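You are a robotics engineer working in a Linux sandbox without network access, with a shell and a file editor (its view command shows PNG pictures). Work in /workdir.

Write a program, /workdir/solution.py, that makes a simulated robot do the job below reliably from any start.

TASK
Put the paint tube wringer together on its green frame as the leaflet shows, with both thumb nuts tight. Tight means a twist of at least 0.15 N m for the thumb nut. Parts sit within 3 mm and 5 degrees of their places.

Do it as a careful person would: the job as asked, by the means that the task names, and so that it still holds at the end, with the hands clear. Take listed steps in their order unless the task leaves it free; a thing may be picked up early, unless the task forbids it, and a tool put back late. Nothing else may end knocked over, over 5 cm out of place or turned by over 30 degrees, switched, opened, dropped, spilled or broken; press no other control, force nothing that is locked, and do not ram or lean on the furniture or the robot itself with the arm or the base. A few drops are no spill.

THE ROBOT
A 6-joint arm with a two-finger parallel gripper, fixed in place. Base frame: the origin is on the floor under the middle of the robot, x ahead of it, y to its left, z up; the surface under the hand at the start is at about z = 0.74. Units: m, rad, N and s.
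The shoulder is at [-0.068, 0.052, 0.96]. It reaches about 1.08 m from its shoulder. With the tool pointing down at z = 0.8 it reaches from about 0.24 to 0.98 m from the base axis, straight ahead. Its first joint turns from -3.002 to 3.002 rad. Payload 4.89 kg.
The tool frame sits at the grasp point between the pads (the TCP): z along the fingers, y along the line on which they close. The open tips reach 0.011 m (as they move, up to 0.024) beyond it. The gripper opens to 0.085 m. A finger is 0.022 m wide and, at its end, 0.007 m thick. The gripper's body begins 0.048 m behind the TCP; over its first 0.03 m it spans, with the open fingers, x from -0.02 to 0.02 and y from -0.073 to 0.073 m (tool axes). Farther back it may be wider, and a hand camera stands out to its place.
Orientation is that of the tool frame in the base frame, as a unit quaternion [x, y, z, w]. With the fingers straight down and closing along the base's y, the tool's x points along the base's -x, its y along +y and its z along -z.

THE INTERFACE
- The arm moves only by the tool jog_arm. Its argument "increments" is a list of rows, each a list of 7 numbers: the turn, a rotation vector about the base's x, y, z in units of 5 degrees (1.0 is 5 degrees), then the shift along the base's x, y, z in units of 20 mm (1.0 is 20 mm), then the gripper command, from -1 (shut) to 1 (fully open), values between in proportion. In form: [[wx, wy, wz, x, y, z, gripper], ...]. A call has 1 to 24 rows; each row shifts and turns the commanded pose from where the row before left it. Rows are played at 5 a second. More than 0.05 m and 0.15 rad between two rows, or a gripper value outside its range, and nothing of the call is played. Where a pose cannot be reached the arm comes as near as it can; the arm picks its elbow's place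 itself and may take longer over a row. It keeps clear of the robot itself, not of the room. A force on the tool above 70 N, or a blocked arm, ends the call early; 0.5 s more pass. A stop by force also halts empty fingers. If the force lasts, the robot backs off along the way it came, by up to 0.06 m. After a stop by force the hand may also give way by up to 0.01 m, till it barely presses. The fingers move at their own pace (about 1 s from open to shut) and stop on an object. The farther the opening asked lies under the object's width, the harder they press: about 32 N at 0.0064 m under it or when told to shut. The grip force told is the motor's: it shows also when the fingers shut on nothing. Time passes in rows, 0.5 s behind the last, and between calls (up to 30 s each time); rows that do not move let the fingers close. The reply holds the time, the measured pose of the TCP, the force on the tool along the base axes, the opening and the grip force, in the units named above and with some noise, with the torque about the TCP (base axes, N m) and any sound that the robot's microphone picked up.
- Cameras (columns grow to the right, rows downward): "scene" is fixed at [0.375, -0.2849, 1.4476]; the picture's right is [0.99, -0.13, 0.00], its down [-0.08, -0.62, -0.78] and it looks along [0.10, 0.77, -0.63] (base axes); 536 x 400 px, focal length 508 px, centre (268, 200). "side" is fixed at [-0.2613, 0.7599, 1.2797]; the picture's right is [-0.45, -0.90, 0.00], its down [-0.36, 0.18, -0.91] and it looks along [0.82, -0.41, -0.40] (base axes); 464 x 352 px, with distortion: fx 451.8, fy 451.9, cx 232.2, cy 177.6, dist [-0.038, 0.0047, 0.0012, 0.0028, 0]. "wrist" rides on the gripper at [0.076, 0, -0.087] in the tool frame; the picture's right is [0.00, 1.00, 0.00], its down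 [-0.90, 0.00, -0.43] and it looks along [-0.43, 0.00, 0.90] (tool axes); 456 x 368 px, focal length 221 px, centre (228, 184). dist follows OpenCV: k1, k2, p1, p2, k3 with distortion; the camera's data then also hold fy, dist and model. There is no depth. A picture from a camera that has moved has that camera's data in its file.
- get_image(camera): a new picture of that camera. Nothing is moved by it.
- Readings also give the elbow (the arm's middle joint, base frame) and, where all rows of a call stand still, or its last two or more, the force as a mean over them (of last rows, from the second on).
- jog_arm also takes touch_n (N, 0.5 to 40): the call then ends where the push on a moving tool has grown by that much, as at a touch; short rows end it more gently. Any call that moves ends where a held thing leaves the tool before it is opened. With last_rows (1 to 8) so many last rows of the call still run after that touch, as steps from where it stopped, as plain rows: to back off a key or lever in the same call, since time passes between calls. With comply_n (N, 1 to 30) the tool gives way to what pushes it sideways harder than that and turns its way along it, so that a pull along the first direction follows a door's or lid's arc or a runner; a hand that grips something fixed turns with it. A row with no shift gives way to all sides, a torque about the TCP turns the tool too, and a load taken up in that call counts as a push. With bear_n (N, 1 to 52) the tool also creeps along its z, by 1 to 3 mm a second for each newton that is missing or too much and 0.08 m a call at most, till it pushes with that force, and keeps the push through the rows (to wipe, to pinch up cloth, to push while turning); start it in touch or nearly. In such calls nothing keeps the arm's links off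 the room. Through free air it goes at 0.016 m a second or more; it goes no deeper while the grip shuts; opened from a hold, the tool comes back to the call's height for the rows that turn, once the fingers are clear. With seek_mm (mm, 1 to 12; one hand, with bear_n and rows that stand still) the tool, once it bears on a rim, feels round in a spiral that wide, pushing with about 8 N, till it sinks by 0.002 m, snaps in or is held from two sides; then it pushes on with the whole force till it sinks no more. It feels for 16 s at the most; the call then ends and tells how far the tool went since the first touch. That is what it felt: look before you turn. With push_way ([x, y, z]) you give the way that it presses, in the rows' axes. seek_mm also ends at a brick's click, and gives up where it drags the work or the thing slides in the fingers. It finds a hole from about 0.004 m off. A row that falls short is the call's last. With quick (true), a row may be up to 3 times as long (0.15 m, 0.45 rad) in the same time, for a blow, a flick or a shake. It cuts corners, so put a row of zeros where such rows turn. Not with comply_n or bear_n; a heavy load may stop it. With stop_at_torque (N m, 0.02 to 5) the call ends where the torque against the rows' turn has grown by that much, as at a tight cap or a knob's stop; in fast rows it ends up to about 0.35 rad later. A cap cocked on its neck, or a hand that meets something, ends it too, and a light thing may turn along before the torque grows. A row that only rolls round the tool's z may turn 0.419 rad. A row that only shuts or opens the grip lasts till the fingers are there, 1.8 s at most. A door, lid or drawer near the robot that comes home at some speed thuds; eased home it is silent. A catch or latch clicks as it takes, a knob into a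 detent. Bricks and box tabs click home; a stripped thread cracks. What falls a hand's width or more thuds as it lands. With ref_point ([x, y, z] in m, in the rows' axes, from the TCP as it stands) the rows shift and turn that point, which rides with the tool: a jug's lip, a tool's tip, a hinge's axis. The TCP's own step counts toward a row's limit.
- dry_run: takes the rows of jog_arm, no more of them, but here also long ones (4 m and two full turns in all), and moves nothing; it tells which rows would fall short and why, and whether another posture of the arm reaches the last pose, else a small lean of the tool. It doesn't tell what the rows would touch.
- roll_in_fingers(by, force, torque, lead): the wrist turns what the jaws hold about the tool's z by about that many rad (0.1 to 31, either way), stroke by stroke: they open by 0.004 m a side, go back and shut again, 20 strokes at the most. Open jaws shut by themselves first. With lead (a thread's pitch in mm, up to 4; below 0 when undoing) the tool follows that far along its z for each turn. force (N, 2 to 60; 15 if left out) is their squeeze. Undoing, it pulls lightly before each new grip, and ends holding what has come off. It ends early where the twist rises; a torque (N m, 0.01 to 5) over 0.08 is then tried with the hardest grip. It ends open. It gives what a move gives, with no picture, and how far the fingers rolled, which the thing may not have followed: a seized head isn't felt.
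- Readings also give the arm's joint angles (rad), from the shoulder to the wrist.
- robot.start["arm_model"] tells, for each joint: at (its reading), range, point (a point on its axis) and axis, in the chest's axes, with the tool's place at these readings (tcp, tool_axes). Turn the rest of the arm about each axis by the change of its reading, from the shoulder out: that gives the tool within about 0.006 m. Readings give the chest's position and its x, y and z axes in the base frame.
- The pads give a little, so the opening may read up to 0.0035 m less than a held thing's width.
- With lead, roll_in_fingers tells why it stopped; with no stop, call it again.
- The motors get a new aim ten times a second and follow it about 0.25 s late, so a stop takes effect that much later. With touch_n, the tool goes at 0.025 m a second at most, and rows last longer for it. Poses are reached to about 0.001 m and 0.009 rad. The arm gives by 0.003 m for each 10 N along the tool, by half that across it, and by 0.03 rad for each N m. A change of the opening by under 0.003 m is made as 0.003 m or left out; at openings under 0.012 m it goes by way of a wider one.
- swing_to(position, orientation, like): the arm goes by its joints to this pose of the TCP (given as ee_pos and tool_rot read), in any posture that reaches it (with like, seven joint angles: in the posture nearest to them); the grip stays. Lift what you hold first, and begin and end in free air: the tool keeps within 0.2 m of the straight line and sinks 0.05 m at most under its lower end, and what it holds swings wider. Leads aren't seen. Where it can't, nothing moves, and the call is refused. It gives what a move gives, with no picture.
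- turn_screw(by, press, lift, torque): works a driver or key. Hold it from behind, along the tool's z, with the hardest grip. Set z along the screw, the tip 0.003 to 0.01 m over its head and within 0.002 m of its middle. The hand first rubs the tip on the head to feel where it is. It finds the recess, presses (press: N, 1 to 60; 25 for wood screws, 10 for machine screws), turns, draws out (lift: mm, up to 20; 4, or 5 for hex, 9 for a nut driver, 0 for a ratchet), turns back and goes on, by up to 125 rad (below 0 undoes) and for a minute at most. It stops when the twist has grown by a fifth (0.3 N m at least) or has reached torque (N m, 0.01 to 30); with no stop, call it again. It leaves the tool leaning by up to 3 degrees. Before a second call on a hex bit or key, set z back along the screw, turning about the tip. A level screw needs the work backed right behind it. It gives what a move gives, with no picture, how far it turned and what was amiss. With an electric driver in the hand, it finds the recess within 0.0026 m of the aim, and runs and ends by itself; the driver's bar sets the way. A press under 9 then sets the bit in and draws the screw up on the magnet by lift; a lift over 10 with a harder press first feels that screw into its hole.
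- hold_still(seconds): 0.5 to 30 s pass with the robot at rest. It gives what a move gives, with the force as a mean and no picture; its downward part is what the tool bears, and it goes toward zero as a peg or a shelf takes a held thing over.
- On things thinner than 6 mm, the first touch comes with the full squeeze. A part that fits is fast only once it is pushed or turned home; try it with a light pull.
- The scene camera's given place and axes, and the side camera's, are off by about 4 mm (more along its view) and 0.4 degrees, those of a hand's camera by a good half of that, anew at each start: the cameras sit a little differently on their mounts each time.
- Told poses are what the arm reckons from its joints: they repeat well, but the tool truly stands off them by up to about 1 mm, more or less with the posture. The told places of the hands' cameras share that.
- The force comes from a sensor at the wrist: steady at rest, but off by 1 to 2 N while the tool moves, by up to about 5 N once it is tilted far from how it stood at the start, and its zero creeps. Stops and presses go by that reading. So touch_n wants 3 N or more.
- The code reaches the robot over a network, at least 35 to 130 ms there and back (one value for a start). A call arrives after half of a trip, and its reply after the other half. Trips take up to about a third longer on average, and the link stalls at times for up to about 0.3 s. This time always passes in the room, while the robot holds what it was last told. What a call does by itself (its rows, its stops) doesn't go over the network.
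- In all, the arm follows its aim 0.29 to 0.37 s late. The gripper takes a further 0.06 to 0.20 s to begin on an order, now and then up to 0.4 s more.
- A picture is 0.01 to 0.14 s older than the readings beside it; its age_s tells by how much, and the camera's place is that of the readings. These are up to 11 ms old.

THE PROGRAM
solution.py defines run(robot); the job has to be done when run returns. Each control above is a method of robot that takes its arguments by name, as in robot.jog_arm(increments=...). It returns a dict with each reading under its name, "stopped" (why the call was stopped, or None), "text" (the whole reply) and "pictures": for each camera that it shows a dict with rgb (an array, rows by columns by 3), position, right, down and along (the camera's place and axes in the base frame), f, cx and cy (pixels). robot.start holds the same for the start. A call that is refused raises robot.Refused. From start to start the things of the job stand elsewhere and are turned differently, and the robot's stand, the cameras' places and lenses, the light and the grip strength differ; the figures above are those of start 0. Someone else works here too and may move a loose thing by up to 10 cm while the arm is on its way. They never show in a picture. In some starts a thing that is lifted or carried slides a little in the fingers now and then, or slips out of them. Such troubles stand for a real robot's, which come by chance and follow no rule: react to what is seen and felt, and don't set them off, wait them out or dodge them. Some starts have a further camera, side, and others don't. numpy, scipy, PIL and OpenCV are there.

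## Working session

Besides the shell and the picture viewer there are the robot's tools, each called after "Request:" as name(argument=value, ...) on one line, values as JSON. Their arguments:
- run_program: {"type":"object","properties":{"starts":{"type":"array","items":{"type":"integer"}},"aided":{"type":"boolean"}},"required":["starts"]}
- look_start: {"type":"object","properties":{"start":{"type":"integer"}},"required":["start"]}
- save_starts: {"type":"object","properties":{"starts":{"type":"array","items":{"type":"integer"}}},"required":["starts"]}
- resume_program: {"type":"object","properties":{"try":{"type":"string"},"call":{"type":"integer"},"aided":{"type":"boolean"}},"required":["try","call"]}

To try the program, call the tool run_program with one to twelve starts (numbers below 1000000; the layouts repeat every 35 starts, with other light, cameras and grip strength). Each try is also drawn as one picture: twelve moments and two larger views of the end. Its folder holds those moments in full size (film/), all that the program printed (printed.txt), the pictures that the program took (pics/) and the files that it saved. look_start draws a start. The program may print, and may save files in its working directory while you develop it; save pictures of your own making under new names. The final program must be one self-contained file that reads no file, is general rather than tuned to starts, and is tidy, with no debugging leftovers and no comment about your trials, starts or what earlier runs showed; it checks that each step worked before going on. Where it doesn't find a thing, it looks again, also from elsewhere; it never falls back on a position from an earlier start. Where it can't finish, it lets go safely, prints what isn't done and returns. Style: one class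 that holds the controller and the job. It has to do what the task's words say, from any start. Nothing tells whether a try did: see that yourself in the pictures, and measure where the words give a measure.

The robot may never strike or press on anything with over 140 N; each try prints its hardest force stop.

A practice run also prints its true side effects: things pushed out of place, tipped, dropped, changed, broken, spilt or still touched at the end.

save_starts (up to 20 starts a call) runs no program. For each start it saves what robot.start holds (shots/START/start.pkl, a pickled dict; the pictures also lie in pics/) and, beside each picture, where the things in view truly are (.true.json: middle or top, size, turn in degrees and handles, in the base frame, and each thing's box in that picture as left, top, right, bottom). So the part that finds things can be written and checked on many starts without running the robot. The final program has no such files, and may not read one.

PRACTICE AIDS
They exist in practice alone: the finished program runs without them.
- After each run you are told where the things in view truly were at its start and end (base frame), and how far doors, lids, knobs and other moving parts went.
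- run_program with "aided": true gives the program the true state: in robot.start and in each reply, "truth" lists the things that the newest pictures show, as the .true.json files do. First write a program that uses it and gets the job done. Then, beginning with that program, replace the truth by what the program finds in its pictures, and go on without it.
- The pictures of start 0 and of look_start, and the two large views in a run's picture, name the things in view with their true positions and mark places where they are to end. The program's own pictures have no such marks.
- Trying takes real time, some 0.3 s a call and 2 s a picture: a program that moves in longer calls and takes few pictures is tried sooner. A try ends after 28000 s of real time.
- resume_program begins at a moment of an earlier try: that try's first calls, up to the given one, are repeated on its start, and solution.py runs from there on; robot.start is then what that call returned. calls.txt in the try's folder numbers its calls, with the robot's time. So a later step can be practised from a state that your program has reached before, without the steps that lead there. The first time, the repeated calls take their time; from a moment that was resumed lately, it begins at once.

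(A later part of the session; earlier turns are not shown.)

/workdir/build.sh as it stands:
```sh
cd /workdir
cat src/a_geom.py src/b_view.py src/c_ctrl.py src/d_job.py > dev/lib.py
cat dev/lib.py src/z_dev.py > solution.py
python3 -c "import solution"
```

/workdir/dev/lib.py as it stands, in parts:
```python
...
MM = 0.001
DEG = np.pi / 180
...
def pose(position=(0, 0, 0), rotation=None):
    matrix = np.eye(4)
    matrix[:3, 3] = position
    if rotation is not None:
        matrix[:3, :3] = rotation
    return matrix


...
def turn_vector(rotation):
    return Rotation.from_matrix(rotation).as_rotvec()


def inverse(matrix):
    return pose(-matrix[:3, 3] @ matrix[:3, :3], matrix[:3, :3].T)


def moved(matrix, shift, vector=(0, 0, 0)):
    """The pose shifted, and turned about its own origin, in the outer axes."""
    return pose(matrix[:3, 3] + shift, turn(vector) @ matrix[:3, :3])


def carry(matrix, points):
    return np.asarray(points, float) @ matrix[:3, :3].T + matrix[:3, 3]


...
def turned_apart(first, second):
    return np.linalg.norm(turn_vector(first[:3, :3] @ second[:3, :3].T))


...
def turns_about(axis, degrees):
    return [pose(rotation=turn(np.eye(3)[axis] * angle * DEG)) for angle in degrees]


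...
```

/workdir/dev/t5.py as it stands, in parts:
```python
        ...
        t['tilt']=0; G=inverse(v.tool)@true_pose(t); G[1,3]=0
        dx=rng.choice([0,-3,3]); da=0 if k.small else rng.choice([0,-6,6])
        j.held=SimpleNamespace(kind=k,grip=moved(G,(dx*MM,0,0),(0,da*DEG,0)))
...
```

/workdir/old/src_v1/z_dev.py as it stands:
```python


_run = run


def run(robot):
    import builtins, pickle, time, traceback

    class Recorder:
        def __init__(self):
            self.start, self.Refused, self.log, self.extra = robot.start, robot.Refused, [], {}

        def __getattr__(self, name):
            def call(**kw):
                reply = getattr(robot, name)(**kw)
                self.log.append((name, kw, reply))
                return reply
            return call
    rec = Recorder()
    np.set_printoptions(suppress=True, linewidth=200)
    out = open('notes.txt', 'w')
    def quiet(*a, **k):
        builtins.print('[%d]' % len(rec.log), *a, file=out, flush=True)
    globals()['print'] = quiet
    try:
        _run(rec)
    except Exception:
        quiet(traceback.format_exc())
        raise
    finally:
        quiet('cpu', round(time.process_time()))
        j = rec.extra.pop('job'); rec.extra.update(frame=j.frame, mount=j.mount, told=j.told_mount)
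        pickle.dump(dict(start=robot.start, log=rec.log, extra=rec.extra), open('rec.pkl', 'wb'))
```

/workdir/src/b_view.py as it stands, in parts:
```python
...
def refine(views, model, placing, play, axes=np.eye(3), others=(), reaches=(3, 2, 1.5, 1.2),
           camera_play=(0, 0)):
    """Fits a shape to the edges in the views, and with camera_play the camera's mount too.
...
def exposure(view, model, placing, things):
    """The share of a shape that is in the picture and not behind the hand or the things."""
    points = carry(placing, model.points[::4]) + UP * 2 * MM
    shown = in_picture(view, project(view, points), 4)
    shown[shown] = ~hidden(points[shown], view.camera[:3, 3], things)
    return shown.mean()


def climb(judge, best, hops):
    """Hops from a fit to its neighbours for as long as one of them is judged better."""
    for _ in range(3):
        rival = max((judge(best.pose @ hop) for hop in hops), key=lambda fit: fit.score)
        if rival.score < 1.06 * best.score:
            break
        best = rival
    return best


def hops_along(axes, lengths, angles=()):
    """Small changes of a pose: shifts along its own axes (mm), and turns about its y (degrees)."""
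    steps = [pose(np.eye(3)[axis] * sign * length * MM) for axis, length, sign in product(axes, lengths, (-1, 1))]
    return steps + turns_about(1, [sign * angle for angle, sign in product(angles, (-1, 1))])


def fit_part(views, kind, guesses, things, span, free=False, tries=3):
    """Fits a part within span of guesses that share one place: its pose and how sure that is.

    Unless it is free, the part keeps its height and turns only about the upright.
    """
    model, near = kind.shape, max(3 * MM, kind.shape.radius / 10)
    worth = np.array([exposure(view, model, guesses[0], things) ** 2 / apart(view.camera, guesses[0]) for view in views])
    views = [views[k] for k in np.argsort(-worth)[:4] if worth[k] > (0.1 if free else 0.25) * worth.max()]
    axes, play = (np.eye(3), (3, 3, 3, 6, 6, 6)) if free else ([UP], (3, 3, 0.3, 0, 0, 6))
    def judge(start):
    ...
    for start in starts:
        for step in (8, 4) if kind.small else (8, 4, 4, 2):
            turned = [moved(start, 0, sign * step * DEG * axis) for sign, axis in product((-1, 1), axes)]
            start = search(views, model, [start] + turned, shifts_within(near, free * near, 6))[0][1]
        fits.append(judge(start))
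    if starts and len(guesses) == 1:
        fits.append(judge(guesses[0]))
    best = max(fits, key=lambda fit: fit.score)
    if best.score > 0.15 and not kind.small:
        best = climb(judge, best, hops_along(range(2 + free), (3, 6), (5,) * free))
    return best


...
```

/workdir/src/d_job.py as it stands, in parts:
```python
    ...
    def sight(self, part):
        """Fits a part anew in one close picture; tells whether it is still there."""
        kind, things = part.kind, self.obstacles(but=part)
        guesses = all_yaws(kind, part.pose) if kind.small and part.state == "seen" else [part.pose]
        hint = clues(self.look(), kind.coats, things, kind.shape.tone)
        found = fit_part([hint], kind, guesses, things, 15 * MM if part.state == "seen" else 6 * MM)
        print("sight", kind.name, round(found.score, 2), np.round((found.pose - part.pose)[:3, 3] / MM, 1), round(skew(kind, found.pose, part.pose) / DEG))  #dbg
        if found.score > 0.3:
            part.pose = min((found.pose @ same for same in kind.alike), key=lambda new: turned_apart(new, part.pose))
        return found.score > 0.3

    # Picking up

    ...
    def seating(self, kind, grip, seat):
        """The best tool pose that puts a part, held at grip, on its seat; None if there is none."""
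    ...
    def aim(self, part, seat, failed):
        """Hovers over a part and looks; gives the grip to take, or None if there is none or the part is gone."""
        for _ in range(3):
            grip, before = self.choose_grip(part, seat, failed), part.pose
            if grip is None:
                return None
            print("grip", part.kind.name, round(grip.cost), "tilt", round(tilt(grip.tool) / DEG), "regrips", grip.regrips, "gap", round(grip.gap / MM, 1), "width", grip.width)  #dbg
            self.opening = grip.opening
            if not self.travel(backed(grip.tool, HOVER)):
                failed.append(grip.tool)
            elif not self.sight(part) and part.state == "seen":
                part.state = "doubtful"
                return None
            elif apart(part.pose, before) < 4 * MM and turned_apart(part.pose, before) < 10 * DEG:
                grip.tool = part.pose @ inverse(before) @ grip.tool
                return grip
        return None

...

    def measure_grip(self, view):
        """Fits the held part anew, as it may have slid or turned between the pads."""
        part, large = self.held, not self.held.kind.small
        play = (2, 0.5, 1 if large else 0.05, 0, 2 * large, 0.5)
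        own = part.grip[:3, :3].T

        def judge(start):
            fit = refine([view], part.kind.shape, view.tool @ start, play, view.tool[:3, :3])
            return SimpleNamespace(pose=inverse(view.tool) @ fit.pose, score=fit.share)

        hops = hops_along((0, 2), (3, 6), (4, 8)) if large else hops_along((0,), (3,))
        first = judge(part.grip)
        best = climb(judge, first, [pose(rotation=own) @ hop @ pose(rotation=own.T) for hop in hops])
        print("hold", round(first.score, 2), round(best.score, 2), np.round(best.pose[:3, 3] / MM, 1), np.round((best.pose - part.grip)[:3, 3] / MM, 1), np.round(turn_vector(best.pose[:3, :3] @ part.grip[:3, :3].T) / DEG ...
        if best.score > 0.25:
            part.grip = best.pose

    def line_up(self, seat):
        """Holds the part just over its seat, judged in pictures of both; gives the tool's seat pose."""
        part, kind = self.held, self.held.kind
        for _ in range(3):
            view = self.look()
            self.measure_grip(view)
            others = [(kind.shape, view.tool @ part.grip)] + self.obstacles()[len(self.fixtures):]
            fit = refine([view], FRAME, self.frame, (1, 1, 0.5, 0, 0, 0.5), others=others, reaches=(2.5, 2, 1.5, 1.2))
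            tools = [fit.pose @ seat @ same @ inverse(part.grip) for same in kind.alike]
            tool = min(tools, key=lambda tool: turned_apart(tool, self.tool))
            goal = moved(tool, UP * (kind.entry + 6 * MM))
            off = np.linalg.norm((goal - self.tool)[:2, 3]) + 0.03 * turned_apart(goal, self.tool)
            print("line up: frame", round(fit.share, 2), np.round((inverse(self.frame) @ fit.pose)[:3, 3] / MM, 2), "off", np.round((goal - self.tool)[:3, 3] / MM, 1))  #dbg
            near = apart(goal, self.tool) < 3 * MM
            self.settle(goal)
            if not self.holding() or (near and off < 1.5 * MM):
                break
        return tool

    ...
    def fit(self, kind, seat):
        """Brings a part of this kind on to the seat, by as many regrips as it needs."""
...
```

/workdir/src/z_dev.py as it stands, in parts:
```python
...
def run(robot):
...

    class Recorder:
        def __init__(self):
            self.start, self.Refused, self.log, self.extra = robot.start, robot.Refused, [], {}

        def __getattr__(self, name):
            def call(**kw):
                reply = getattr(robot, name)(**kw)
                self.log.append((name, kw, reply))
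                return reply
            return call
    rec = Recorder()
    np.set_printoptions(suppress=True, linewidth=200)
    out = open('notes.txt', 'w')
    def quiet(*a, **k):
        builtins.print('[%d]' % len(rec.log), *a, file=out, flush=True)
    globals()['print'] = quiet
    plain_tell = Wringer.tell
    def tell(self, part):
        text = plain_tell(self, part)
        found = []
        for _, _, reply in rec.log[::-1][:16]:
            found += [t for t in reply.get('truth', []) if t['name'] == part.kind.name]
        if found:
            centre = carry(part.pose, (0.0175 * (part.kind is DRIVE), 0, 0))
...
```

```bash
cd /workdir && python3 - <<'EOF'
s=open('src/d_job.py').read()
a=s.index('    def measure_grip(self, view):'); b=s.index('    def line_up(self, seat):')
s=s[:a]+'''    def measure_grip(self, view):
        """Fits the held part anew, as it may have slid or turned between the pads; little change is likeliest."""
        part, large = self.held, not self.held.kind.small
        play, fits = (2, 0.5, 0.3 if large else 0.05, 0, 0.5 * large, 0.5), []
        for slide, angle in product((0, -3, 3), range(-12, 13, 3) if large else (0,)):
            start = moved(part.grip, (slide * MM, 0, 0), (0, angle * DEG, 0))
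            fits.append(refine([view], part.kind.shape, view.tool @ start, play, view.tool[:3, :3]))
            fits[-1].share *= (0.95 if slide else 1) * (0.85 if angle else 1)
        best = max(fits, key=lambda fit: fit.share)
        print("hold", round(best.share, 2), np.round((inverse(view.tool) @ best.pose)[:3, 3] / MM, 1), np.round((inverse(view.tool) @ best.pose - part.grip)[:3, 3] / MM, 1), np.round(turn_vector((inverse(view.tool) @ best.pose)[:3, :3] @ part.grip[:3, :3].T) / DEG, 1))  #dbg
        if best.share > 0.25:
            part.grip = inverse(view.tool) @ best.pose

'''+s[b:]
s=s.replace('''            tools = [fit.pose @ seat @ same @ inverse(part.grip) for same in kind.alike]
            tool = min(tools, key=lambda tool: turned_apart(tool, self.tool))
''','''            tools = [fit.pose @ seat @ same @ inverse(part.grip) for same in kind.alike]
            tool = min(tools, key=lambda tool: turned_apart(tool, self.tool))
            part.ready = part.ready and self.seating(kind, part.grip, seat) is not None
            if not part.ready:
                break
''')
s=s.replace('''            elif not self.sight(part) and part.state == "seen":
                part.state''','''            elif not self.sight(part):
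                part.state''')
s=s.replace('''        """Fits a part anew in one close picture; tells whether it is still there."""''','''        """Fits a part anew in one close picture; tells whether it may be taken to lie there."""''')
s=s.replace('''        return found.score > 0.3

''','''        return found.score > 0.3 or (part.state == "measured" and (
            found.score > 0.15 or exposure(hint, kind.shape, part.pose, things) < 0.6))

''')
open('src/d_job.py','w').write(s)
s=open('src/b_view.py').read()
a=s.index('def climb('); b=s.index('def fit_part(')
s=s[:a]+s[b:]
s=s.replace('''    if best.score > 0.15 and not kind.small:
        best = climb(judge, best, hops_along(range(2 + free), (3, 6), (5,) * free))
    return best
''','''    hops = [pose(axis * length * MM) for axis, length in product(np.eye(3)[:2 + free], (-6, -3, 3, 6))]
    for _ in range(3 if best.score > 0.15 and not kind.small else 0):
        rival = max((judge(best.pose @ hop) for hop in hops + turns_about(1, (-5, 5) * free)), key=lambda fit: fit.score)
        if rival.score < 1.06 * best.score:
            break
        best = rival
    return best
''')
open('src/b_view.py','w').write(s)
EOF
sh build.sh; cd dev; sed -i 's/rng.choice(\[0,-6,6\])/rng.choice([0,0,-7,7])/' t5.py; export OMP_NUM_THREADS=1; (python3 t5.py 018_start23 018_start11 018_start27 018_start33 017_start10 > o0.txt 2>&1 &  python3 t5.py 014_start0 014_start1 014_start2 015_start4 015_start7 015_start6 015_start9 > o1.txt 2>&1; wait); cat o0.txt o1.txt
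```

```text
018_start23 46 drive roller -3 0 [-1.8 -0.1 -0.1 -3.4]
018_start23 54 drive roller 0 0 [-0.3 -0.1 -0.1 -9. ]
018_start23 60 drive roller 0 7 [ 0.1  0.3 -0.  -5. ]
018_start23 67 drive roller -3 7 [ 0.3  0.3 -0.  -4.9]
018_start11 63 drive roller -3 0 [ 1.6  0.3 -0.  -3. ]
018_start27 43 drive roller 3 0 [ 1.8 -0.  -0.2 -0.4]
017_start10 66 brass spacer 3 0 [ 1.9 -0.2 -0.  -0. ]
drive roller 16 med [ 0.2  0.1 -0.  -0.5] sd [0.8 0.1 0.1 2.7]
brass spacer 23 med [-0.1 -0.1  0.  -0. ] sd [0.8 0.1 0.  0. ]
upper roller 10 med [ 0.2  0.  -0.1  0. ] sd [0.7 0.1 0.  0.8]
pressure block 21 med [-0.3 -0.1  0.  -0. ] sd [0.7 0.1 0.  0. ]
bridge plate 10 med [ 0.4 -0.1 -0.   0. ] sd [0.3 0.1 0.3 0.2]
thumb nut 20 med [ 0.7 -0.   0.  -0. ] sd [0.5 0.1 0.  0. ]
014_start0 207 thumb nut 3 0 [ 1.9 -0.  -0.   0. ]
014_start1 100 upper roller 0 7 [2.9 0.  0.  6.9]
014_start1 108 upper roller 0 -7 [ 2.  -0.1 -0.   4.9]
014_start2 74 brass spacer 3 0 [ 2.   0.2 -0.   0. ]
015_start4 41 drive roller 3 7 [ 1.9 -0.  -0.   0.4]
015_start7 91 upper roller -3 -7 [ 1.1 -0.1 -0.   4.9]
015_start6 35 drive roller -3 7 [ 0.9 -0.  -0.   7. ]
015_start6 240 thumb nut 0 0 [ 2.1  0.1  0.  -0. ]
015_start9 147 pressure block 3 0 [ 2.2 -0.1  0.  -0. ]
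015_start9 165 pressure block 3 0 [ 2.3 -0.2 -0.  -0. ]
015_start9 189 pressure block 3 0 [ 2.3 -0.1  0.   0. ]
015_start9 290 thumb nut 0 0 [ 1.9 -0.2  0.   0. ]
drive roller 14 med [ 0.5  0.  -0.   0.4] sd [0.7 0.1 0.  2. ]
brass spacer 31 med [ 0.2 -0.   0.  -0. ] sd [0.8 0.2 0.  0. ]
upper roller 14 med [-0.2 -0.  -0.   2.1] sd [1.  0.1 0.  2. ]
pressure block 43 med [ 0.1 -0.   0.   0. ] sd [0.9 0.1 0.  0. ]
bridge plate 14 med [ 0.1 -0.   0.2 -0.2] sd [0.5 0.1 0.3 0.3]
thumb nut 34 med [ 0.9  0.   0.  -0. ] sd [0.7 0.1 0.  0. ]
```

```bash
cd /workdir && python3 - <<'EOF'
s=open('src/z_dev.py').read()
s=s.replace('''            def call(**kw):
                reply = getattr(robot, name)(**kw)
''','''            def call(**kw):
                job = self.extra.get('job')
                callers = [f.name for f in traceback.extract_stack()]
                if INJECT and name == 'jog_arm' and job.held and 'bring' in callers and 'insert' in callers and len(kw['increments']) > 6 and len(drops) < INJECT[1] and rng.random() < INJECT[0]:
                    rows = [list(row) for row in kw['increments']]
                    moving = max(k for k, row in enumerate(rows) if any(row[:6]) or k == 0) + 1
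                    cut = int(np.clip(round(moving * rng.uniform(*INJECT[2])), 2, moving))
                    rows = rows[:cut]
                    rows[-1][6] = 2 * (job.width + 0.012) / 0.085 - 1
                    rows += [[0] * 6 + [rows[-1][6]]] * 2 + [[0] * 6 + [-1]] * 3
                    reply = dict(robot.jog_arm(increments=rows))
                    reply['stopped'] = 'the held thing left the tool'
                    drops.append(job.held.kind.name)
                    self.log.append((name, dict(increments=rows), reply))
                    print('inject', job.held.kind.name, np.round(carry(inverse(job.frame), reply['ee_pos']) / MM))
                    return reply
                reply = getattr(robot, name)(**kw)
''')
s=s.replace('''    class Recorder:''','''    rng, drops = np.random.default_rng(int(robot.start['pictures']['wrist']['rgb'].astype(int).sum())), []

    class Recorder:''')
open('src/z_dev.py','w').write(s)
EOF
cat > build.sh <<'EOF'
cd /workdir
cat src/a_geom.py src/b_view.py src/c_ctrl.py src/d_job.py > dev/lib.py
(cat dev/lib.py; echo "INJECT = ${1:-None}"; cat src/z_dev.py) > solution.py
python3 -c "import solution"
EOF
sh build.sh "(0.45, 6, (0.4, 1.1))"; cd dev; python3 events.py 018 2>&1 | grep -v 'new place' | cut -c1-220
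```

```text
== 018_start11
== 018_start23
  [356] LOST w0=0.056 at [-146.  -86.  150.] from [-173. -103.   77.] t 5.5 path 136 stopped in row 5:  19 next: []
== 018_start27
== 018_start33
  [201] LOST w0=0.0188 at [  7. -38. 150.] from [ 169. -155.   86.] t 6.5 path 265 stopped in row 12: 18 next: []
```

Request:
run_program(starts=[0,1,2,4], aided=true)

```text
start 0: the program ran to its end; ended at 1352 s after 432 calls; force stops 0; side effects: none; picture: runs/019_start0/film.png
truly, at the start (base frame, m): drive roller middle [0.588, 0.182, 0.757], turned 142.0 degrees; upper roller middle [0.468, 0.379, 0.753], turned 164.0 degrees; brass spacer middle [0.578, 0.332, 0.746], turned -65.0 degrees; pressure block middle [0.679, 0.527, 0.747], turned 119.0 degrees; brass spacer middle [0.724, 0.487, 0.746], turned 143.0 degrees; pressure block middle [0.351, 0.534, 0.747], turned -35.0 degrees; bridge plate middle [0.517, 0.571, 0.745], turned -137.0 degrees; thumb nut middle [0.381, 0.33, 0.748], turned 84.0 degrees; thumb nut middle [0.612, 0.571, 0.748], turned 122.0 degrees; teal colour block middle [0.272, 0.668, 0.748], turned -39.0 degrees; knurled knob middle [0.187, 0.739, 0.748], turned -45.0 degrees
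truly, at the end (base frame, m): drive roller middle [0.656, 0.433, 0.782], turned -45.0 degrees; upper roller middle [0.642, 0.446, 0.81], turned 135.0 degrees; brass spacer middle [0.676, 0.413, 0.796], turned 135.0 degrees; pressure block middle [0.611, 0.477, 0.825], turned -45.0 degrees; brass spacer middle [0.612, 0.478, 0.796], turned -45.0 degrees; pressure block middle [0.675, 0.414, 0.825], turned -45.0 degrees; bridge plate middle [0.644, 0.446, 0.838], turned 135.0 degrees; thumb nut middle [0.688, 0.426, 0.851], turned 46.0 degrees; thumb nut middle [0.599, 0.465, 0.851], turned 89.0 degrees; roller rest middle [0.778, 0.297, 0.753], turned -45.0 degrees; leaflet middle [0.857, 0.629, 0.873], turned -53.0 degrees

start 1: the program ran to its end; ended at 1632 s after 524 calls; force stops 0; side effects: none; picture: runs/019_start1/film.png
truly, at the start (base frame, m): drive roller middle [0.716, 0.297, 0.757], turned -149.0 degrees; upper roller middle [0.498, 0.403, 0.753], turned 156.0 degrees; brass spacer middle [0.539, 0.651, 0.746], turned -36.0 degrees; pressure block middle [0.476, 0.79, 0.747], turned 111.0 degrees; brass spacer middle [0.493, 0.602, 0.746], turned -64.0 degrees; pressure block middle [0.441, 0.625, 0.747], turned 154.0 degrees; bridge plate middle [0.526, 0.494, 0.745], turned 137.0 degrees; thumb nut middle [0.425, 0.572, 0.748], turned -114.0 degrees; thumb nut middle [0.325, 0.626, 0.748], turned -27.0 degrees
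truly, at the end (base frame, m): drive roller middle [0.657, 0.574, 0.782], turned -45.0 degrees; upper roller middle [0.644, 0.586, 0.81], turned 135.0 degrees; brass spacer middle [0.612, 0.619, 0.796], turned -45.0 degrees; pressure block middle [0.675, 0.555, 0.825], turned 135.0 degrees; brass spacer middle [0.676, 0.555, 0.796], turned 135.0 degrees; pressure block middle [0.612, 0.619, 0.825], turned 135.0 degrees; bridge plate middle [0.644, 0.587, 0.838], turned 135.0 degrees; thumb nut middle [0.599, 0.606, 0.851], turned -147.0 degrees; thumb nut middle [0.688, 0.568, 0.851], turned -71.0 degrees; leaflet middle [0.735, 0.797, 0.873], turned -31.0 degrees; roller rest middle [0.778, 0.438, 0.753], turned -45.0 degrees

start 2: the program ran to its end; ended at 1547 s after 453 calls; force stops 0; side effects: none; picture: runs/019_start2/film.png
truly, at the start (base frame, m): drive roller middle [0.386, 0.424, 0.757], turned -45.0 degrees; upper roller middle [0.517, 0.286, 0.753], turned -21.0 degrees; brass spacer middle [0.41, 0.675, 0.746], turned 36.0 degrees; pressure block middle [0.475, 0.788, 0.747], turned -132.0 degrees; brass spacer middle [0.504, 0.657, 0.746], turned -95.0 degrees; pressure block middle [0.346, 0.709, 0.747], turned -123.0 degrees; bridge plate middle [0.505, 0.461, 0.745], turned -34.0 degrees; thumb nut middle [0.611, 0.471, 0.748], turned -15.0 degrees; thumb nut middle [0.688, 0.526, 0.748], turned 154.0 degrees
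truly, at the end (base frame, m): drive roller middle [0.549, 0.54, 0.782], turned -45.0 degrees; upper roller middle [0.537, 0.553, 0.81], turned -45.0 degrees; brass spacer middle [0.569, 0.52, 0.796], turned -45.0 degrees; pressure block middle [0.569, 0.52, 0.825], turned 135.0 degrees; brass spacer middle [0.505, 0.583, 0.796], turned -45.0 degrees; pressure block middle [0.505, 0.584, 0.825], turned -45.0 degrees; bridge plate middle [0.538, 0.552, 0.838], turned -45.0 degrees; thumb nut middle [0.493, 0.571, 0.851], turned -96.0 degrees; thumb nut middle [0.582, 0.533, 0.851], turned 39.0 degrees; leaflet middle [0.776, 0.645, 0.873], turned -49.0 degrees; roller rest middle [0.672, 0.403, 0.753], turned -45.0 degrees

start 4: the program ran to its end; ended at 238 s after 78 calls; force stops 0; side effects: none; picture: runs/019_start4/film.png
truly, at the start (base frame, m): drive roller middle [0.816, 0.183, 0.757], turned -140.0 degrees; upper roller middle [0.699, 0.551, 0.753], turned 2.0 degrees; brass spacer middle [0.663, 0.622, 0.746], turned 44.0 degrees; pressure block middle [0.479, 0.436, 0.747], turned -21.0 degrees; brass spacer middle [0.518, 0.617, 0.746], turned -31.0 degrees; pressure block middle [0.547, 0.383, 0.747], turned -34.0 degrees; bridge plate middle [0.613, 0.221, 0.745], turned -76.0 degrees; thumb nut middle [0.347, 0.494, 0.748], turned 177.0 degrees; thumb nut middle [0.493, 0.512, 0.748], turned 178.0 degrees; teal colour block middle [0.272, 0.668, 0.748], turned -39.0 degrees; knurled knob middle [0.187, 0.739, 0.748], turned -45.0 degrees; red colour block middle [0.332, 0.728, 0.748], turned -39.0 degrees
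truly, at the end (base frame, m): drive roller middle [0.661, 0.045, 0.757], turned 118.0 degrees; upper roller middle [0.699, 0.551, 0.753], turned 2.0 degrees; brass spacer middle [0.663, 0.622, 0.746], turned 44.0 degrees; pressure block middle [0.479, 0.436, 0.747], turned -21.0 degrees; brass spacer middle [0.518, 0.617, 0.746], turned -31.0 degrees; pressure block middle [0.547, 0.383, 0.747], turned -34.0 degrees; bridge plate middle [0.613, 0.221, 0.745], turned -76.0 degrees; thumb nut middle [0.347, 0.494, 0.748], turned 177.0 degrees; thumb nut middle [0.493, 0.512, 0.748], turned 178.0 degrees; roller rest middle [0.786, 0.26, 0.753], turned -39.0 degrees
```

```bash
cd /workdir/dev; python3 summ.py 019 v | sed 's/ measured | err/ err/' | cut -c1-170; tail -32 ../runs/019_start4/notes.txt | cut -c1-170
```

```text
== 019_start0 grips 15 parks 1 inspects 9 lost 6 drags 0 | dri0.2 bra-0.1 bra-0.8 pre-0.4 pre-0.4 bri0.6 thu-0.3 thu0.0 ['[432] cpu 297']
   [35] inspect drive roller [ 164. -223. 15.] 0.52
   [35] measured drive roller [ 163.2 -223.1 15.4] x[-0.99 -0.13 0.07] z[0.07 0.01 1. ] err [-0.4 1. -0.4] yaw 0 tilt 10 vs 3,3 0.52 0.62 0.69
   [85] inject brass spacer [ 41. -36. 144.]
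   [86] lost brass spacer [ 41.4 -36.2 6. ] x[0.71 0.71 0. ] z[0. 0. 1.] lost | err [ 69.1 58.6 -18.9] yaw -23 tilt 0 vs 0,0
   [108] inspect brass spacer [ 10. -130. 6.] 0.6
   [108] measured brass spacer [ 7.2 -131.8 5.5] x[0.71 0.7 0. ] z[0. 0. 1.] err [-0.6 0.1 -0.4] yaw 0 tilt 0 vs 0,0 0.6 0.68 0.77
   [116] inject brass spacer [ 21. -82. 125.]
   [117] lost brass spacer [ 21.5 -82.1 6. ] x[0.71 0.71 0. ] z[0. 0. 1.] lost | err [12.6 8.2 0.1] yaw 9 tilt 0 vs 0,0
   [139] inspect brass spacer [ 20. -95. 6.] 0.64
   [139] measured brass spacer [ 18. -97.4 5.6] x[0.8 0.6 0. ] z[0. 0. 1.] err [-0.7 -0.1 -0.3] yaw 0 tilt 0 vs 0,0 0.64 0.71 0.83
   [147] inject brass spacer [ 22. -82. 127.]
   [148] lost brass spacer [ 22.7 -82.5 6. ] x[0.71 0.71 0. ] z[0. 0. 1.] lost | err [13.1 7.1 0.1] yaw 9 tilt 0 vs 0,0
   [170] inspect brass spacer [ 20. -95. 6.] 0.62
   [170] measured brass spacer [ 18. -97.9 5.6] x[-0.78 -0.62 0. ] z[0. 0. 1.] err [-0. 0.5 -0.3] yaw 0 tilt 0 vs 0,0 0.62 0.67 0.84
   [200] inspect upper roller [ -77. -171. 13.] 0.5
   [200] measured upper roller [ -77.9 -171.1 13.4] x[-0.87 -0.49 0. ] z[0. 0. 1.] err [-0.5 0.4 0.5] yaw 0 tilt 0 vs 0,0 0.5 0.59 0.74
   [208] inject upper roller [ 1. 1. 157.]
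   [209] lost upper roller [ 0.4 0.6 13.2] x[0.71 0.71 0. ] z[0. 0. 1.] lost | err [ -0.9 1.7 -56.7] yaw -45 tilt 59 vs 0,0
   [231] inspect upper roller [30. 0. 71.] 0.57
   [231] measured upper roller [ 1.5 0.2 70.1] x[ 1. -0.01 0. ] z[0. 0. 1.] err [-0.4 0.6 0.2] yaw 0 tilt 59 vs 0,0 0.57 0.71 0.63
   [231] grip pressure block 26 tilt 5 regrips 0 gap 3.7 width 0.019
   [239] inject pressure block [-36. 55. 135.]
   [240] lost pressure block [-36.6 52.3 7. ] x[0.71 0.71 0. ] z[0. 0. 1.] lost | err [-24.7 -19.6 0.1] yaw -29 tilt 0 vs 0,0
   [262] inspect pressure block [ 0. 55. 11.] 0.57
   [262] measured pressure block [-2.1 58.3 11.9] x[-0.99 0.14 0.01] z[0.09 0.59 0.8 ] measured free | err [ 0. 0.3 -0. ] yaw 0 tilt 34 vs 0,36 0.57 0.76 0.74
   [262] grip pressure block 98 tilt 17 regrips 1 gap 5.9 width 0.019
   [269] parking 0 20 1
   [271] set down 0.2
   [281] inspect pressure block [ -0. -132. 7.] 0.65
   [281] measured pressure block [ -0.4 -132. 7.1] x[-0.99 0.13 0. ] z[0. 0. 1.] err [-0.2 0.3 0.2] yaw 0 tilt 0 vs 0,0 0.65 0.74 0.79
   [289] inject pressure block [-39. -18. 156.]
   [290] lost pressure block [-38.6 -18.2 7. ] x[0.71 0.71 0. ] z[0. 0. 1.] lost | err [ 54.2 106.9 -19.9] yaw -37 tilt 0 vs 0,0
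   [312] inspect pressure block [ 50. -145. 6.] 0.59
   [312] measured pressure block [ 50.8 -143.7 7. ] x[-0.64 -0.76 0. ] z[0. 0. 1.] err [-0.1 -0.1 0.1] yaw 0 tilt 0 vs 0,0 0.59 0.68 0.77
== 019_start1 grips 17 parks 2 inspects 14 lost 6 drags 0 | dri0.2 bra0.1 bra-0.8 upp0.8 pre-0.3 pre-1.1 bri0.7 thu-0.5 thu0.1 ['[524] cpu 471']
   [34] inspect drive roller [ 261. -138. 16.] 0.44
   [34] measured drive roller [ 261.1 -137.8 15.4] x[-0.25 -0.97 0.07] z[0.02 0.07 1. ] err [-0.1 -0.5 0.6] yaw 0 tilt 12 vs 3,3 0.44 0.53 0.69
   [42] inject drive roller [125. -67. 129.]
   [43] lost drive roller [120.5 -62.3 15.6] x[0.71 0.71 0.07] z[-0.05 -0.05 1. ] lost | err [18.2 22.3 0.8] yaw 5 tilt 5 vs 3,3
   [58] inspect drive roller [124. -66. 6.] 0.37
   [66] inspect drive roller [ 4. -37. 21.] 0.12
   [66] measured drive roller [124.7 -65. 15.5] x[ 0.63 -0.77 0.07] z[-0.04 0.05 1. ] err [ 0.1 -0.1 0.7] yaw 0 tilt 5 vs 3,3 0.37 0.44 0.71
   [74] inject drive roller [ 71. -54. 144.]
   [75] lost drive roller [ 80.7 -56. 15.6] x[0.71 0.71 0.07] z[-0.05 -0.05 1. ] lost | err [-10.6 26.8 -1.2] yaw -4 tilt 127 vs 3,3
   [97] inspect drive roller [110. -45. 6.] 0.41
   [97] measured drive roller [106.6 -43.1 17.9] x[ 0.76 -0.65 0.02] z[-0.02 0.01 1. ] measured free | err [0.9 0.2 0.3] yaw 0 tilt 127 vs 1,1 0.41 0.55 0.72
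   [117] grip brass spacer 47 tilt 0 regrips 0 gap 2.1 width 0.019
   [147] inject brass spacer [ 45. -1. 159.]
   [148] lost brass spacer [45. -0.5 6. ] x[0.71 0.71 0. ] z[0. 0. 1.] lost | err [ 63. -63.7 -49. ] yaw -45 tilt 0 vs 0,0
   [169] inspect brass spacer [-40. -85. 6.] 0.51
   [169] measured brass spacer [-40.5 -86.1 9.3] x[-0. 0. -1.] z[-1. 0. 0.] err [0. 0.2 1.3] yaw 2 tilt 90 vs -89,89 0.51 0.58 0.77
   [169] grip brass spacer 109 tilt 40 regrips 1 gap 6.7 width 0.024
   [176] parking 0 -50 1
   [178] set down -0.6
   [188] inspect brass spacer [-264. -85. 8.] 0.53
   [188] measured brass spacer [-263.3 -85.2 5.8] x[-0.74 0.67 0. ] z[0. 0. 1.] err [ 0. -0.7 -4.2] yaw 0 tilt 180 vs 0,0 0.53 0.66 0.65
   [196] inject brass spacer [ 45. -0. 156.]
   [197] lost brass spacer [45.2 -0.6 6. ] x[0.71 0.71 0. ] z[0. 0. 1.] lost | err [ -3. 1.1 -91. ] yaw 43 tilt 155 vs 0,0
   [219] inspect brass spacer [50. 0. 96.] 0.44
   [219] measured brass spacer [47.6 1.5 97.1] x[-0.9 -0.03 0.44] z[0.42 0.22 0.88] measured free | err [0.2 0.9 0.1] yaw 0 tilt 155 vs 25,28 0.44 0.58 0.76
   [219] grip brass spacer 90 tilt 27 regrips 1 gap 7.5 width 0.019
   [226] parking 0 20 1
   [228] set down 0.9
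   [238] inspect brass spacer [ 144. -157. 7.] 0.58
   [238] measured brass spacer [ 144. -158. 5.8] x[-1. 0.02 0. ] z[0. 0. 1.] err [0.7 0.9 0.8] yaw 0 tilt 180 vs 0,0 0.58 0.7 0.69
   [246] inject brass spacer [ 56. -16. 151.]
   [247] lost brass spacer [ 56. -15.8 6. ] x[0.71 0.71 0. ] z[0. 0. 1.] lost | err [34. 56.7 1. ] yaw -32 tilt 0 vs 0,0
   [269] inspect brass spacer [ 70. -80. 6.] 0.59
   [269] measured brass spacer [ 71.6 -79.5 6.1] x[0.22 0.98 0. ] z[0. 0. 1.] err [-0.1 0.6 1.1] yaw 0 tilt 0 vs 0,0 0.59 0.69 0.73
   [300] inspect upper roller [ 27. -234. 10.] 0.39
   [314] inspect upper roller [ 24. -230. 6.] 0.38
   [314] measured upper roller [ 27. -233. 13.] x[-0.93 -0.36 0. ] z[0. 0. 1.] err [-0.1 0.5 1. ] yaw 0 tilt 0 vs 0,0 0.39 0.45 0.77
   [322] inject upper roller [ 8. -72. 135.]
   [323] lost upper roller [ 7.9 -71.9 13.2] x[0.71 0.71 0. ] z[0. 0. 1.] lost | err [ 8.3 -20. 0.3] yaw -44 tilt 84 vs 0,0
   [345] inspect upper roller [-10. -65. 6.] 0.37
   [353] inspect upper roller [-75. -65. 6.] 0.34
   [353] measured upper roller [-13.3 -63. 13.2] x[-1. 0.01 0. ] z[0. 0. 1.] err [-0.4 1.3 0.3] yaw 0 tilt 84 vs 0,0 0.37 0.42 0.78
   [385] height upper roller [0.53 0.52 0.64] [1. 3.7 6.7]
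   [393] inspect upper roller [ 0. 0. 70.] 0.42
   [393] measured upper roller [ 1.5 0.3 70. ] x[ 1. -0. 0.] z[0. 0. 1.] err [0.8 0.6 1. ] yaw 0 tilt 104 vs 0,0 0.42 0.48 0.76
== 019_start2 grips 16 parks 2 inspects 11 lost 6 drags 0 | bra-0.5 bra-0.5 upp-0.1 pre-0.1 pre-1.0 bri0.2 thu-0.5 thu-0.2 ['[453] cpu 344']
   [35] inspect drive roller [ -33. -197. 16.] 0.44
   [35] measured drive roller [ -33.2 -197.3 15.5] x[ 1. -0. 0.07] z[-0.07 0. 1. ] err [ 1.1 -0.5 -0.4] yaw 0 tilt 15 vs 3,3 0.44 0.53 0.71
   [43] inject drive roller [ -1. -54. 144.]
   [44] lost drive roller [ -8.7 -53.4 15.6] x[0.7 0.71 0.07] z[-0.05 -0.05 1. ] lost | err [26.5 -2.8 -4.3] yaw 43 tilt 78 vs 3,3
   [66] inspect drive roller [-15. -50. 21.] 0.39
   [74] inspect drive roller [-110. -75. 6.] 0.44
   [74] measured drive roller [-33.7 -58. 18.2] x[0.99 0.04 0.15] z[-0.15 -0.01 0.99] measured free | err [ 0.8 0. -0.2] yaw 0 tilt 78 vs 8,8 0.44 0.62 0.66
   [74] grip drive roller 115 tilt 30 regrips 0 gap -0.1 width 0.027
   [82] inject drive roller [ -1. -16. 165.]
   [83] lost drive roller [ -3.5 -14.7 15.6] x[0.7 0.71 0.07] z[-0.05 -0.05 1. ] lost free | err [ -6.5 3.9 -25.3] yaw -45 tilt 173 vs 3,3
   [105] inspect drive roller [ 0. 0. 21.] 0.58
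   [105] measured drive roller [ 0.2 -0.1 41.8] x[ 1. -0. 0.] z[0. 0. 1.] err [ 1.4 -0.8 -0.3] yaw 0 tilt 173 vs 0,0 0.58 0.69 0.7
   [105] grip brass spacer 36 tilt 5 regrips 0 gap 3.8 width 0.019
   [113] inject brass spacer [-45. -2. 158.]
   [114] lost brass spacer [-45.7 0.1 6. ] x[0.71 0.71 0. ] z[0. 0. 1.] lost | err [ 1.7 -72.8 -0.1] yaw 3 tilt 0 vs 0,0
   [136] inspect brass spacer [-105. -145. 6.] 0.66
   [136] measured brass spacer [-113.1 -146.2 5.5] x[0.9 0.44 0. ] z[0. 0. 1.] err [ 0.6 0.6 -0.5] yaw 0 tilt 0 vs 0,0 0.66 0.8 0.67
   [180] inspect upper roller [ 173. -202. 13.] 0.54
   [180] measured upper roller [ 174. -202. 13.2] x[-0.92 -0.4 0. ] z[0. 0. 1.] err [0.9 0. 0.2] yaw 0 tilt 0 vs 0,0 0.54 0.62 0.74
   [225] inject pressure block [ 45. 1. 159.]
   [226] lost pressure block [44.6 1.1 7. ] x[0.71 0.71 0. ] z[0. 0. 1.] lost | err [-86.7 -28. -5.1] yaw 15 tilt 90 vs 0,0
   [248] inspect pressure block [90. 85. 6.] 0.58
   [248] measured pressure block [86.2 82.7 11.4] x[0.89 0.46 0. ] z[ 0.46 -0.89 0. ] err [ 0.4 0.3 -0.6] yaw -2 tilt 90 vs 0,89 0.58 0.68 0.74
   [248] grip pressure block 140 tilt 35 regrips 1 gap 3.0 width 0.019
   [255] parking 0 -55 1
   [257] set down -0.8
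   [268] inspect pressure block [ 192. -156. 8.] 0.66
   [268] measured pressure block [ 191.1 -155.5 6.6] x[0.24 0.97 0. ] z[0. 0. 1.] err [ 0.9 -0.3 -0.4] yaw 0 tilt 0 vs 0,0 0.66 0.74 0.79
   [309] inject thumb nut [-17. -17. 155.]
   [310] lost thumb nut [-16.9 -16.1 8. ] x[0.71 0.71 0. ] z[0. 0. 1.] lost | err [ -8.4 7.3 -103.1] yaw -13 tilt 0 vs 0,0
   [332] inspect thumb nut [ -5. -10. 111.] 0.48
   [332] measured thumb nut [ -4.9 -14.4 109.8] x[-0.97 -0.23 -0.05] z[-0.05 -0.01 1. ] measured free | err [ 1.3 0.1 -1.3] yaw -44 tilt 0 vs -3,3 0.48 0.7 0.62
   [332] grip thumb nut 86 tilt 3 regrips 1 gap 7.7 width 0.026000000000000002
   [339] parking 0 0 1
   [341] set down -1.3
   [351] inspect thumb nut [ -24. -132. 7.] 0.59
   [351] measured thumb nut [ -24.1 -132.4 7.9] x[0.71 0.71 0. ] z[0. 0. 1.] err [ 0.3 0.3 -0.2] yaw -14 tilt 0 vs 0,0 0.59 0.71 0.7
   [377] height thumb nut [0.69 0.69 0.27] [-1.6 -1. 7.2]
   [387] inject thumb nut [ 88. 54. 153.]
   [388] lost thumb nut [88.2 54.5 8. ] x[0.71 0.71 0. ] z[0. 0. 1.] lost | err [-8.2 -0.1 -0.1] yaw 1 tilt 0 vs 0,0
   [410] inspect thumb nut [95. 60. 6.] 0.69
   [410] measured thumb nut [95.1 60.9 7.9] x[0.71 0.71 0. ] z[0. 0. 1.] err [ 1.2 -0.4 -0.2] yaw 1 tilt 0 vs 0,0 0.69 0.75 0.84
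== 019_start4 grips 2 parks 1 inspects 2 lost 1 drags 0 |  ['[72] Not done, as the rows must be a list of 1 to 24 entries: drive roller, brass spacer, brass spacer, upper
   [34] inspect drive roller [309. -46. 15.] 0.56
   [34] measured drive roller [308.9 -45.5 15.6] x[-0.08 -0.99 0.07] z[0.01 0.07 1. ] err [0.2 0.2 0.2] yaw 0 tilt 10 vs 3,3 0.56 0.68 0.7
   [42] inject drive roller [ 34. -6. 156.]
   [43] lost drive roller [39. -7.8 15.6] x[0.7 0.71 0.07] z[-0.05 -0.05 1. ] lost | err [-56.9 167.2 -15.8] yaw -29 tilt 94 vs 3,3
   [65] inspect drive roller [195. -60. 26.] 0.44
   [65] measured drive roller [226. -77.3 27.7] x[-0.92 0.26 0.28] z[ 0.27 -0.08 0.96] measured free | err [ 0.2 0.5 -0. ] yaw 0 tilt 94 vs 16,16 0.44 0.61 0.69
   [72] parking 0 6 1
   [74] set down -0.2
[26] found pressure block [-109.4 -123.2    6.9] x[-0.91 -0.42  0.  ] z[0. 0. 1.] seen  | err [ 0.1 -0.   0.3] yaw 0 tilt 0 vs 0,0 0.69
[26] found brass spacer [-210.1   33.     5.8] x[0.97 0.24 0.  ] z[0. 0. 1.] seen  | err [0.7 0.5 0.2] yaw 0 tilt 0 vs 0,0 0.68
[26] found pressure block [ -23.7 -112.1    6.9] x[0.98 0.2  0.  ] z[0. 0. 1.] seen  | err [0.5 0.1 0.3] yaw 0 tilt 0 vs 0,0 0.65
[26] found brass spacer [-111.5  138.3    5.8] x[0.01 1.   0.  ] z[0. 0. 1.] seen  | err [-0.1  0.   0.2] yaw 0 tilt 0 vs 0,0 0.65
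[26] found thumb nut [-153.9  -59.6    7.9] x[0.71 0.71 0.  ] z[0. 0. 1.] seen  | err [-0.3  0.3  0.3] yaw 2 tilt 0 vs 0,0 0.64
[34]    place drive roller [0.002 0.002 0.011] 0.197
[34]    fits drive roller [0.56 0.51]
[34] inspect drive roller [309. -46.  15.] 0.56
[34] measured drive roller [308.9 -45.5  15.6] x[-0.08 -0.99  0.07] z[0.01 0.07 1.  ] measured  | err [0.2 0.2 0.2] yaw 0 tilt 10 vs 3,3 0.56 0.68 0.7
[34] grip drive roller 36 tilt 12 regrips 0 gap 4.6 width 0.027
[36] sight drive roller 0.49 [-0.6 -0.5  0. ] 0
[38] down [-0.8  0.3 -0.4] [-0.4, 0.0, 0.1]
[39] closed 0.0269 31.6 [-0.3, 0.9, 1.3]
[42] inject drive roller [ 34.  -6. 156.]
[43] lost drive roller [39.  -7.8 15.6] x[0.7  0.71 0.07] z[-0.05 -0.05  1.  ] lost  | err [-56.9 167.2 -15.8] yaw -29 tilt 94 vs 3,3
[56]    place drive roller [ 0.095 -0.18   0.026] 0.188
[56]    place drive roller [-0.028 -0.021  0.021] 0.071
[56]    place drive roller [-0.148  0.064  0.021] 0.056
[65]    place drive roller [ 0.017 -0.063  0.016] 0.153
[65]    place drive roller [-0.018  0.027  0.041] 0.056
[65]    fits drive roller [0.24 0.44]
[65]    fits drive roller [0.25 0.18]
[65] inspect drive roller [195. -60.  26.] 0.44
[65] measured drive roller [226.  -77.3  27.7] x[-0.92  0.26  0.28] z[ 0.27 -0.08  0.96] measured free | err [ 0.2  0.5 -0. ] yaw 0 tilt 94 vs 16,16 0.44 0.61 0.69
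[65] grip drive roller 14 tilt 6 regrips 0 gap 7.0 width 0.027
[67] sight drive roller 0.55 [-0.1  0.1  0. ] 0
[69] down [-0.3 -0.4 -0.3] [0.3, 0.9, 0.4]
[70] closed 0.0269 31.8 [-0.1, 0.7, 1.0]
[72] Not done, as the rows must be a list of 1 to 24 entries: drive roller, brass spacer, brass spacer, upper roller, pressure block, pressure block, bridge plate, thumb 
[72] parking 0 6 1
[74] set down -0.2
[77] cpu 121
```

```bash
cd /workdir && python3 - <<'EOF'
s=open('src/z_dev.py').read()
s=s.replace('''                    rows += [[0] * 6 + [rows[-1][6]]] * 2 + [[0] * 6 + [-1]] * 3
                    reply = dict(robot.jog_arm(increments=rows))
''','''                    rows = rows[:22] + [[0] * 6 + [2 * (job.width + 0.012) / 0.085 - 1]] * 2
                    self.log.append((name, dict(increments=rows), robot.jog_arm(increments=rows)))
                    rows = [[0] * 6 + [-1]] * 2
                    reply = dict(robot.jog_arm(increments=rows))
''')
s=s.replace("len(drops) < INJECT[1] and","len(drops) < INJECT[1] and job.held.kind.name[:3] in INJECT[3] and drops.count(job.held.kind.name) < INJECT[4] and")
open('src/z_dev.py','w').write(s)
EOF
sh build.sh "(0.7, 6, (0.4, 1.0), 'bri thu', 3)"
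```

```text
(no output)
```

Request:
run_program(starts=[3,5,6,12], aided=true)

```text
start 3: the program ran to its end; ended at 2009 s after 592 calls; force stops 0; side effects: wr nut1 was dropped, not set down; wr nut0 was dropped, not set down; wr bridge was dropped, not set down; picture: runs/020_start3/film.png
truly, at the start (base frame, m): drive roller middle [0.696, 0.156, 0.757], turned -23.0 degrees; upper roller middle [0.522, 0.405, 0.753], turned 151.0 degrees; brass spacer middle [0.42, 0.361, 0.746], turned -141.0 degrees; pressure block middle [0.434, 0.55, 0.747], turned -137.0 degrees; brass spacer middle [0.614, 0.265, 0.746], turned -15.0 degrees; pressure block middle [0.715, 0.534, 0.747], turned 139.0 degrees; bridge plate middle [0.547, 0.56, 0.745], turned 114.0 degrees; thumb nut middle [0.746, 0.434, 0.748], turned 149.0 degrees; thumb nut middle [0.845, 0.361, 0.748], turned 105.0 degrees; teal colour block middle [0.272, 0.668, 0.748], turned -39.0 degrees; knurled knob middle [0.187, 0.739, 0.748], turned -45.0 degrees; red colour block middle [0.332, 0.728, 0.748], turned -39.0 degrees; pink colour block middle [0.392, 0.788, 0.748], turned -52.0 degrees
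truly, at the end (base frame, m): drive roller middle [0.656, 0.432, 0.782], turned -45.0 degrees; upper roller middle [0.644, 0.445, 0.81], turned -45.0 degrees; brass spacer middle [0.676, 0.413, 0.796], turned -45.0 degrees; pressure block middle [0.675, 0.414, 0.825], turned 135.0 degrees; brass spacer middle [0.612, 0.477, 0.796], turned 135.0 degrees; pressure block middle [0.612, 0.478, 0.825], turned 135.0 degrees; bridge plate middle [0.644, 0.445, 0.838], turned -45.0 degrees; thumb nut middle [0.599, 0.465, 0.851], turned 132.0 degrees; thumb nut middle [0.688, 0.426, 0.851], turned -166.0 degrees; roller rest middle [0.778, 0.297, 0.753], turned -45.0 degrees; leaflet middle [0.895, 0.564, 0.873], turned -49.0 degrees

start 5: the program ran to its end; ended at 1524 s after 463 calls; force stops 0; side effects: none; picture: runs/020_start5/film.png
truly, at the start (base frame, m): drive roller middle [0.907, 0.484, 0.757], turned -74.0 degrees; upper roller middle [0.508, 0.431, 0.763], turned -107.0 degrees; brass spacer middle [0.63, 0.474, 0.746], turned -113.0 degrees; pressure block middle [0.639, 0.688, 0.747], turned 164.0 degrees; brass spacer middle [0.584, 0.511, 0.746], turned -78.0 degrees; pressure block middle [0.549, 0.777, 0.747], turned -24.0 degrees; bridge plate middle [0.489, 0.422, 0.745], turned 129.0 degrees; thumb nut middle [0.458, 0.559, 0.748], turned -43.0 degrees; thumb nut middle [0.539, 0.612, 0.748], turned 35.0 degrees
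truly, at the end (base frame, m): drive roller middle [0.692, 0.539, 0.782], turned -45.0 degrees; upper roller middle [0.679, 0.552, 0.81], turned 135.0 degrees; brass spacer middle [0.711, 0.52, 0.796], turned -45.0 degrees; pressure block middle [0.647, 0.583, 0.825], turned 135.0 degrees; brass spacer middle [0.647, 0.583, 0.796], turned -45.0 degrees; pressure block middle [0.711, 0.52, 0.825], turned -44.0 degrees; bridge plate middle [0.679, 0.551, 0.838], turned -45.0 degrees; thumb nut middle [0.723, 0.532, 0.851], turned -86.0 degrees; thumb nut middle [0.634, 0.571, 0.851], turned -6.0 degrees; roller rest middle [0.813, 0.403, 0.753], turned -45.0 degrees; leaflet middle [0.919, 0.72, 0.873], turned -47.0 degrees

start 6: the program crashed; ended at 518 s after 203 calls; force stops 0; side effects: none; picture: runs/020_start6/film.png
truly, at the start (base frame, m): drive roller middle [0.655, 0.351, 0.757], turned 12.0 degrees; upper roller middle [0.756, 0.618, 0.753], turned -82.0 degrees; brass spacer middle [0.42, 0.753, 0.746], turned 131.0 degrees; pressure block middle [0.396, 0.8, 0.747], turned 166.0 degrees; brass spacer middle [0.36, 0.576, 0.746], turned 7.0 degrees; pressure block middle [0.499, 0.541, 0.747], turned -166.0 degrees; bridge plate middle [0.509, 0.398, 0.745], turned 124.0 degrees; thumb nut middle [0.485, 0.674, 0.748], turned 30.0 degrees; thumb nut middle [0.55, 0.739, 0.748], turned 102.0 degrees
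truly, at the end (base frame, m): drive roller middle [0.621, 0.609, 0.782], turned -45.0 degrees; upper roller middle [0.609, 0.621, 0.81], turned 135.0 degrees; brass spacer middle [0.577, 0.654, 0.796], turned 135.0 degrees; pressure block middle [0.64, 0.59, 0.825], turned 136.0 degrees; brass spacer middle [0.64, 0.59, 0.796], turned -45.0 degrees; pressure block middle [0.576, 0.654, 0.825], turned -45.0 degrees; bridge plate middle [0.499, 0.478, 0.798], turned -13.0 degrees; thumb nut middle [0.485, 0.674, 0.748], turned 30.0 degrees; thumb nut middle [0.55, 0.739, 0.748], turned 102.0 degrees; roller rest middle [0.742, 0.474, 0.753], turned -45.0 degrees; leaflet middle [0.861, 0.789, 0.873], turned -41.0 degrees
solution.py:1550: RuntimeWarning: invalid value encountered in arcsin
  text += ' | err %s yaw %d tilt %s vs %d,%d' % (np.round((centre - t['centre']) / MM, 1), (bearing(part.pose[:, 0]) / DEG - t['yaw'] + 45) % 90 - 45, t['tilt'], np.arcsin(part.pose[2, 0]) / DEG, np.arccos(min(1, part.pose[2, 2])) / DEG)
Traceback (most recent call last):
  File "solution.py", line 1554, in run
    _run(rec)
    ~~~~^^^^^
  File "solution.py", line 1493, in run
    job.assemble()
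    ~~~~~~~~~~~~^^
  File "solution.py", line 1472, in assemble
    self.fit(*self.to_do[0])
    ~~~~~~~~^^^^^^^^^^^^^^^^
  File "solution.py", line 1442, in fit
    self.find(part, seat)
    ~~~~~~~~~^^^^^^^^^^^^
  File "solution.py", line 1091, in find
    print("measured", self.tell(part), round(best.score, 2), round(best.share, 2), round(best.shade, 2))  #dbg
                      ~~~~~~~~~^^^^^^
  File "solution.py", line 1550, in tell
    text += ' | err %s yaw %d tilt %s vs %d,%d' % (np.round((centre - t['centre']) / MM, 1), (bearing(part.pose[:, 0]) / DEG - t['yaw'] + 45) % 90 - 45, t['tilt'], np.arcsin(part.pose[2, 0]) / DEG, np.arccos(min(1, part.pose[2, 2])) / DEG)
            ~~~~~~~~~~~~~~~~~~~~~~~~~~~~~~~~~~~~^~~~~~~~~~~~~~~~~~~~~~~~~~~~~~~~~~~~~~~~~~~~~~~~~~~~~~~~~~~~~~~~~~~~~~~~~~~~~~~~~~~~~~~~~~~~~~~~~~~~~~~~~~~~~~~~~~~~~~~~~~~~~~~~~~~~~~~~~~~~~~~~~~~~~~~~~~~~~~~~~~~~~~~~~~~~~~~~~~~~~~~~~~~~~~~
ValueError: cannot convert float NaN to integer

start 12: the program ran to its end; ended at 1723 s after 555 calls; force stops 0; side effects: wr bridge was dropped, not set down; wr nut1 was dropped, not set down; picture: runs/020_start12/film.png
truly, at the start (base frame, m): drive roller middle [0.627, 0.393, 0.757], turned 127.0 degrees; upper roller middle [0.864, 0.405, 0.753], turned -129.0 degrees; brass spacer middle [0.435, 0.609, 0.746], turned 13.0 degrees; pressure block middle [0.694, 0.657, 0.747], turned -61.0 degrees; brass spacer middle [0.593, 0.833, 0.746], turned 69.0 degrees; pressure block middle [0.735, 0.596, 0.747], turned 124.0 degrees; bridge plate middle [0.472, 0.464, 0.745], turned 35.0 degrees; thumb nut middle [0.541, 0.708, 0.748], turned 69.0 degrees; thumb nut middle [0.431, 0.684, 0.748], turned 150.0 degrees; roller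 rest middle [0.742, 0.474, 0.753], turned -45.0 degrees
truly, at the end (base frame, m): drive roller middle [0.621, 0.609, 0.782], turned -45.0 degrees; upper roller middle [0.608, 0.623, 0.81], turned 135.0 degrees; brass spacer middle [0.576, 0.655, 0.796], turned 135.0 degrees; pressure block middle [0.576, 0.654, 0.825], turned -45.0 degrees; brass spacer middle [0.64, 0.591, 0.796], turned 136.0 degrees; bridge plate middle [0.608, 0.623, 0.838], turned -45.0 degrees; thumb nut middle [0.563, 0.642, 0.851], turned 117.0 degrees; thumb nut middle [0.652, 0.603, 0.851], turned 123.0 degrees; roller rest middle [0.742, 0.474, 0.753], turned -45.0 degrees; leaflet middle [0.856, 0.799, 0.873], turned -47.0 degrees
```

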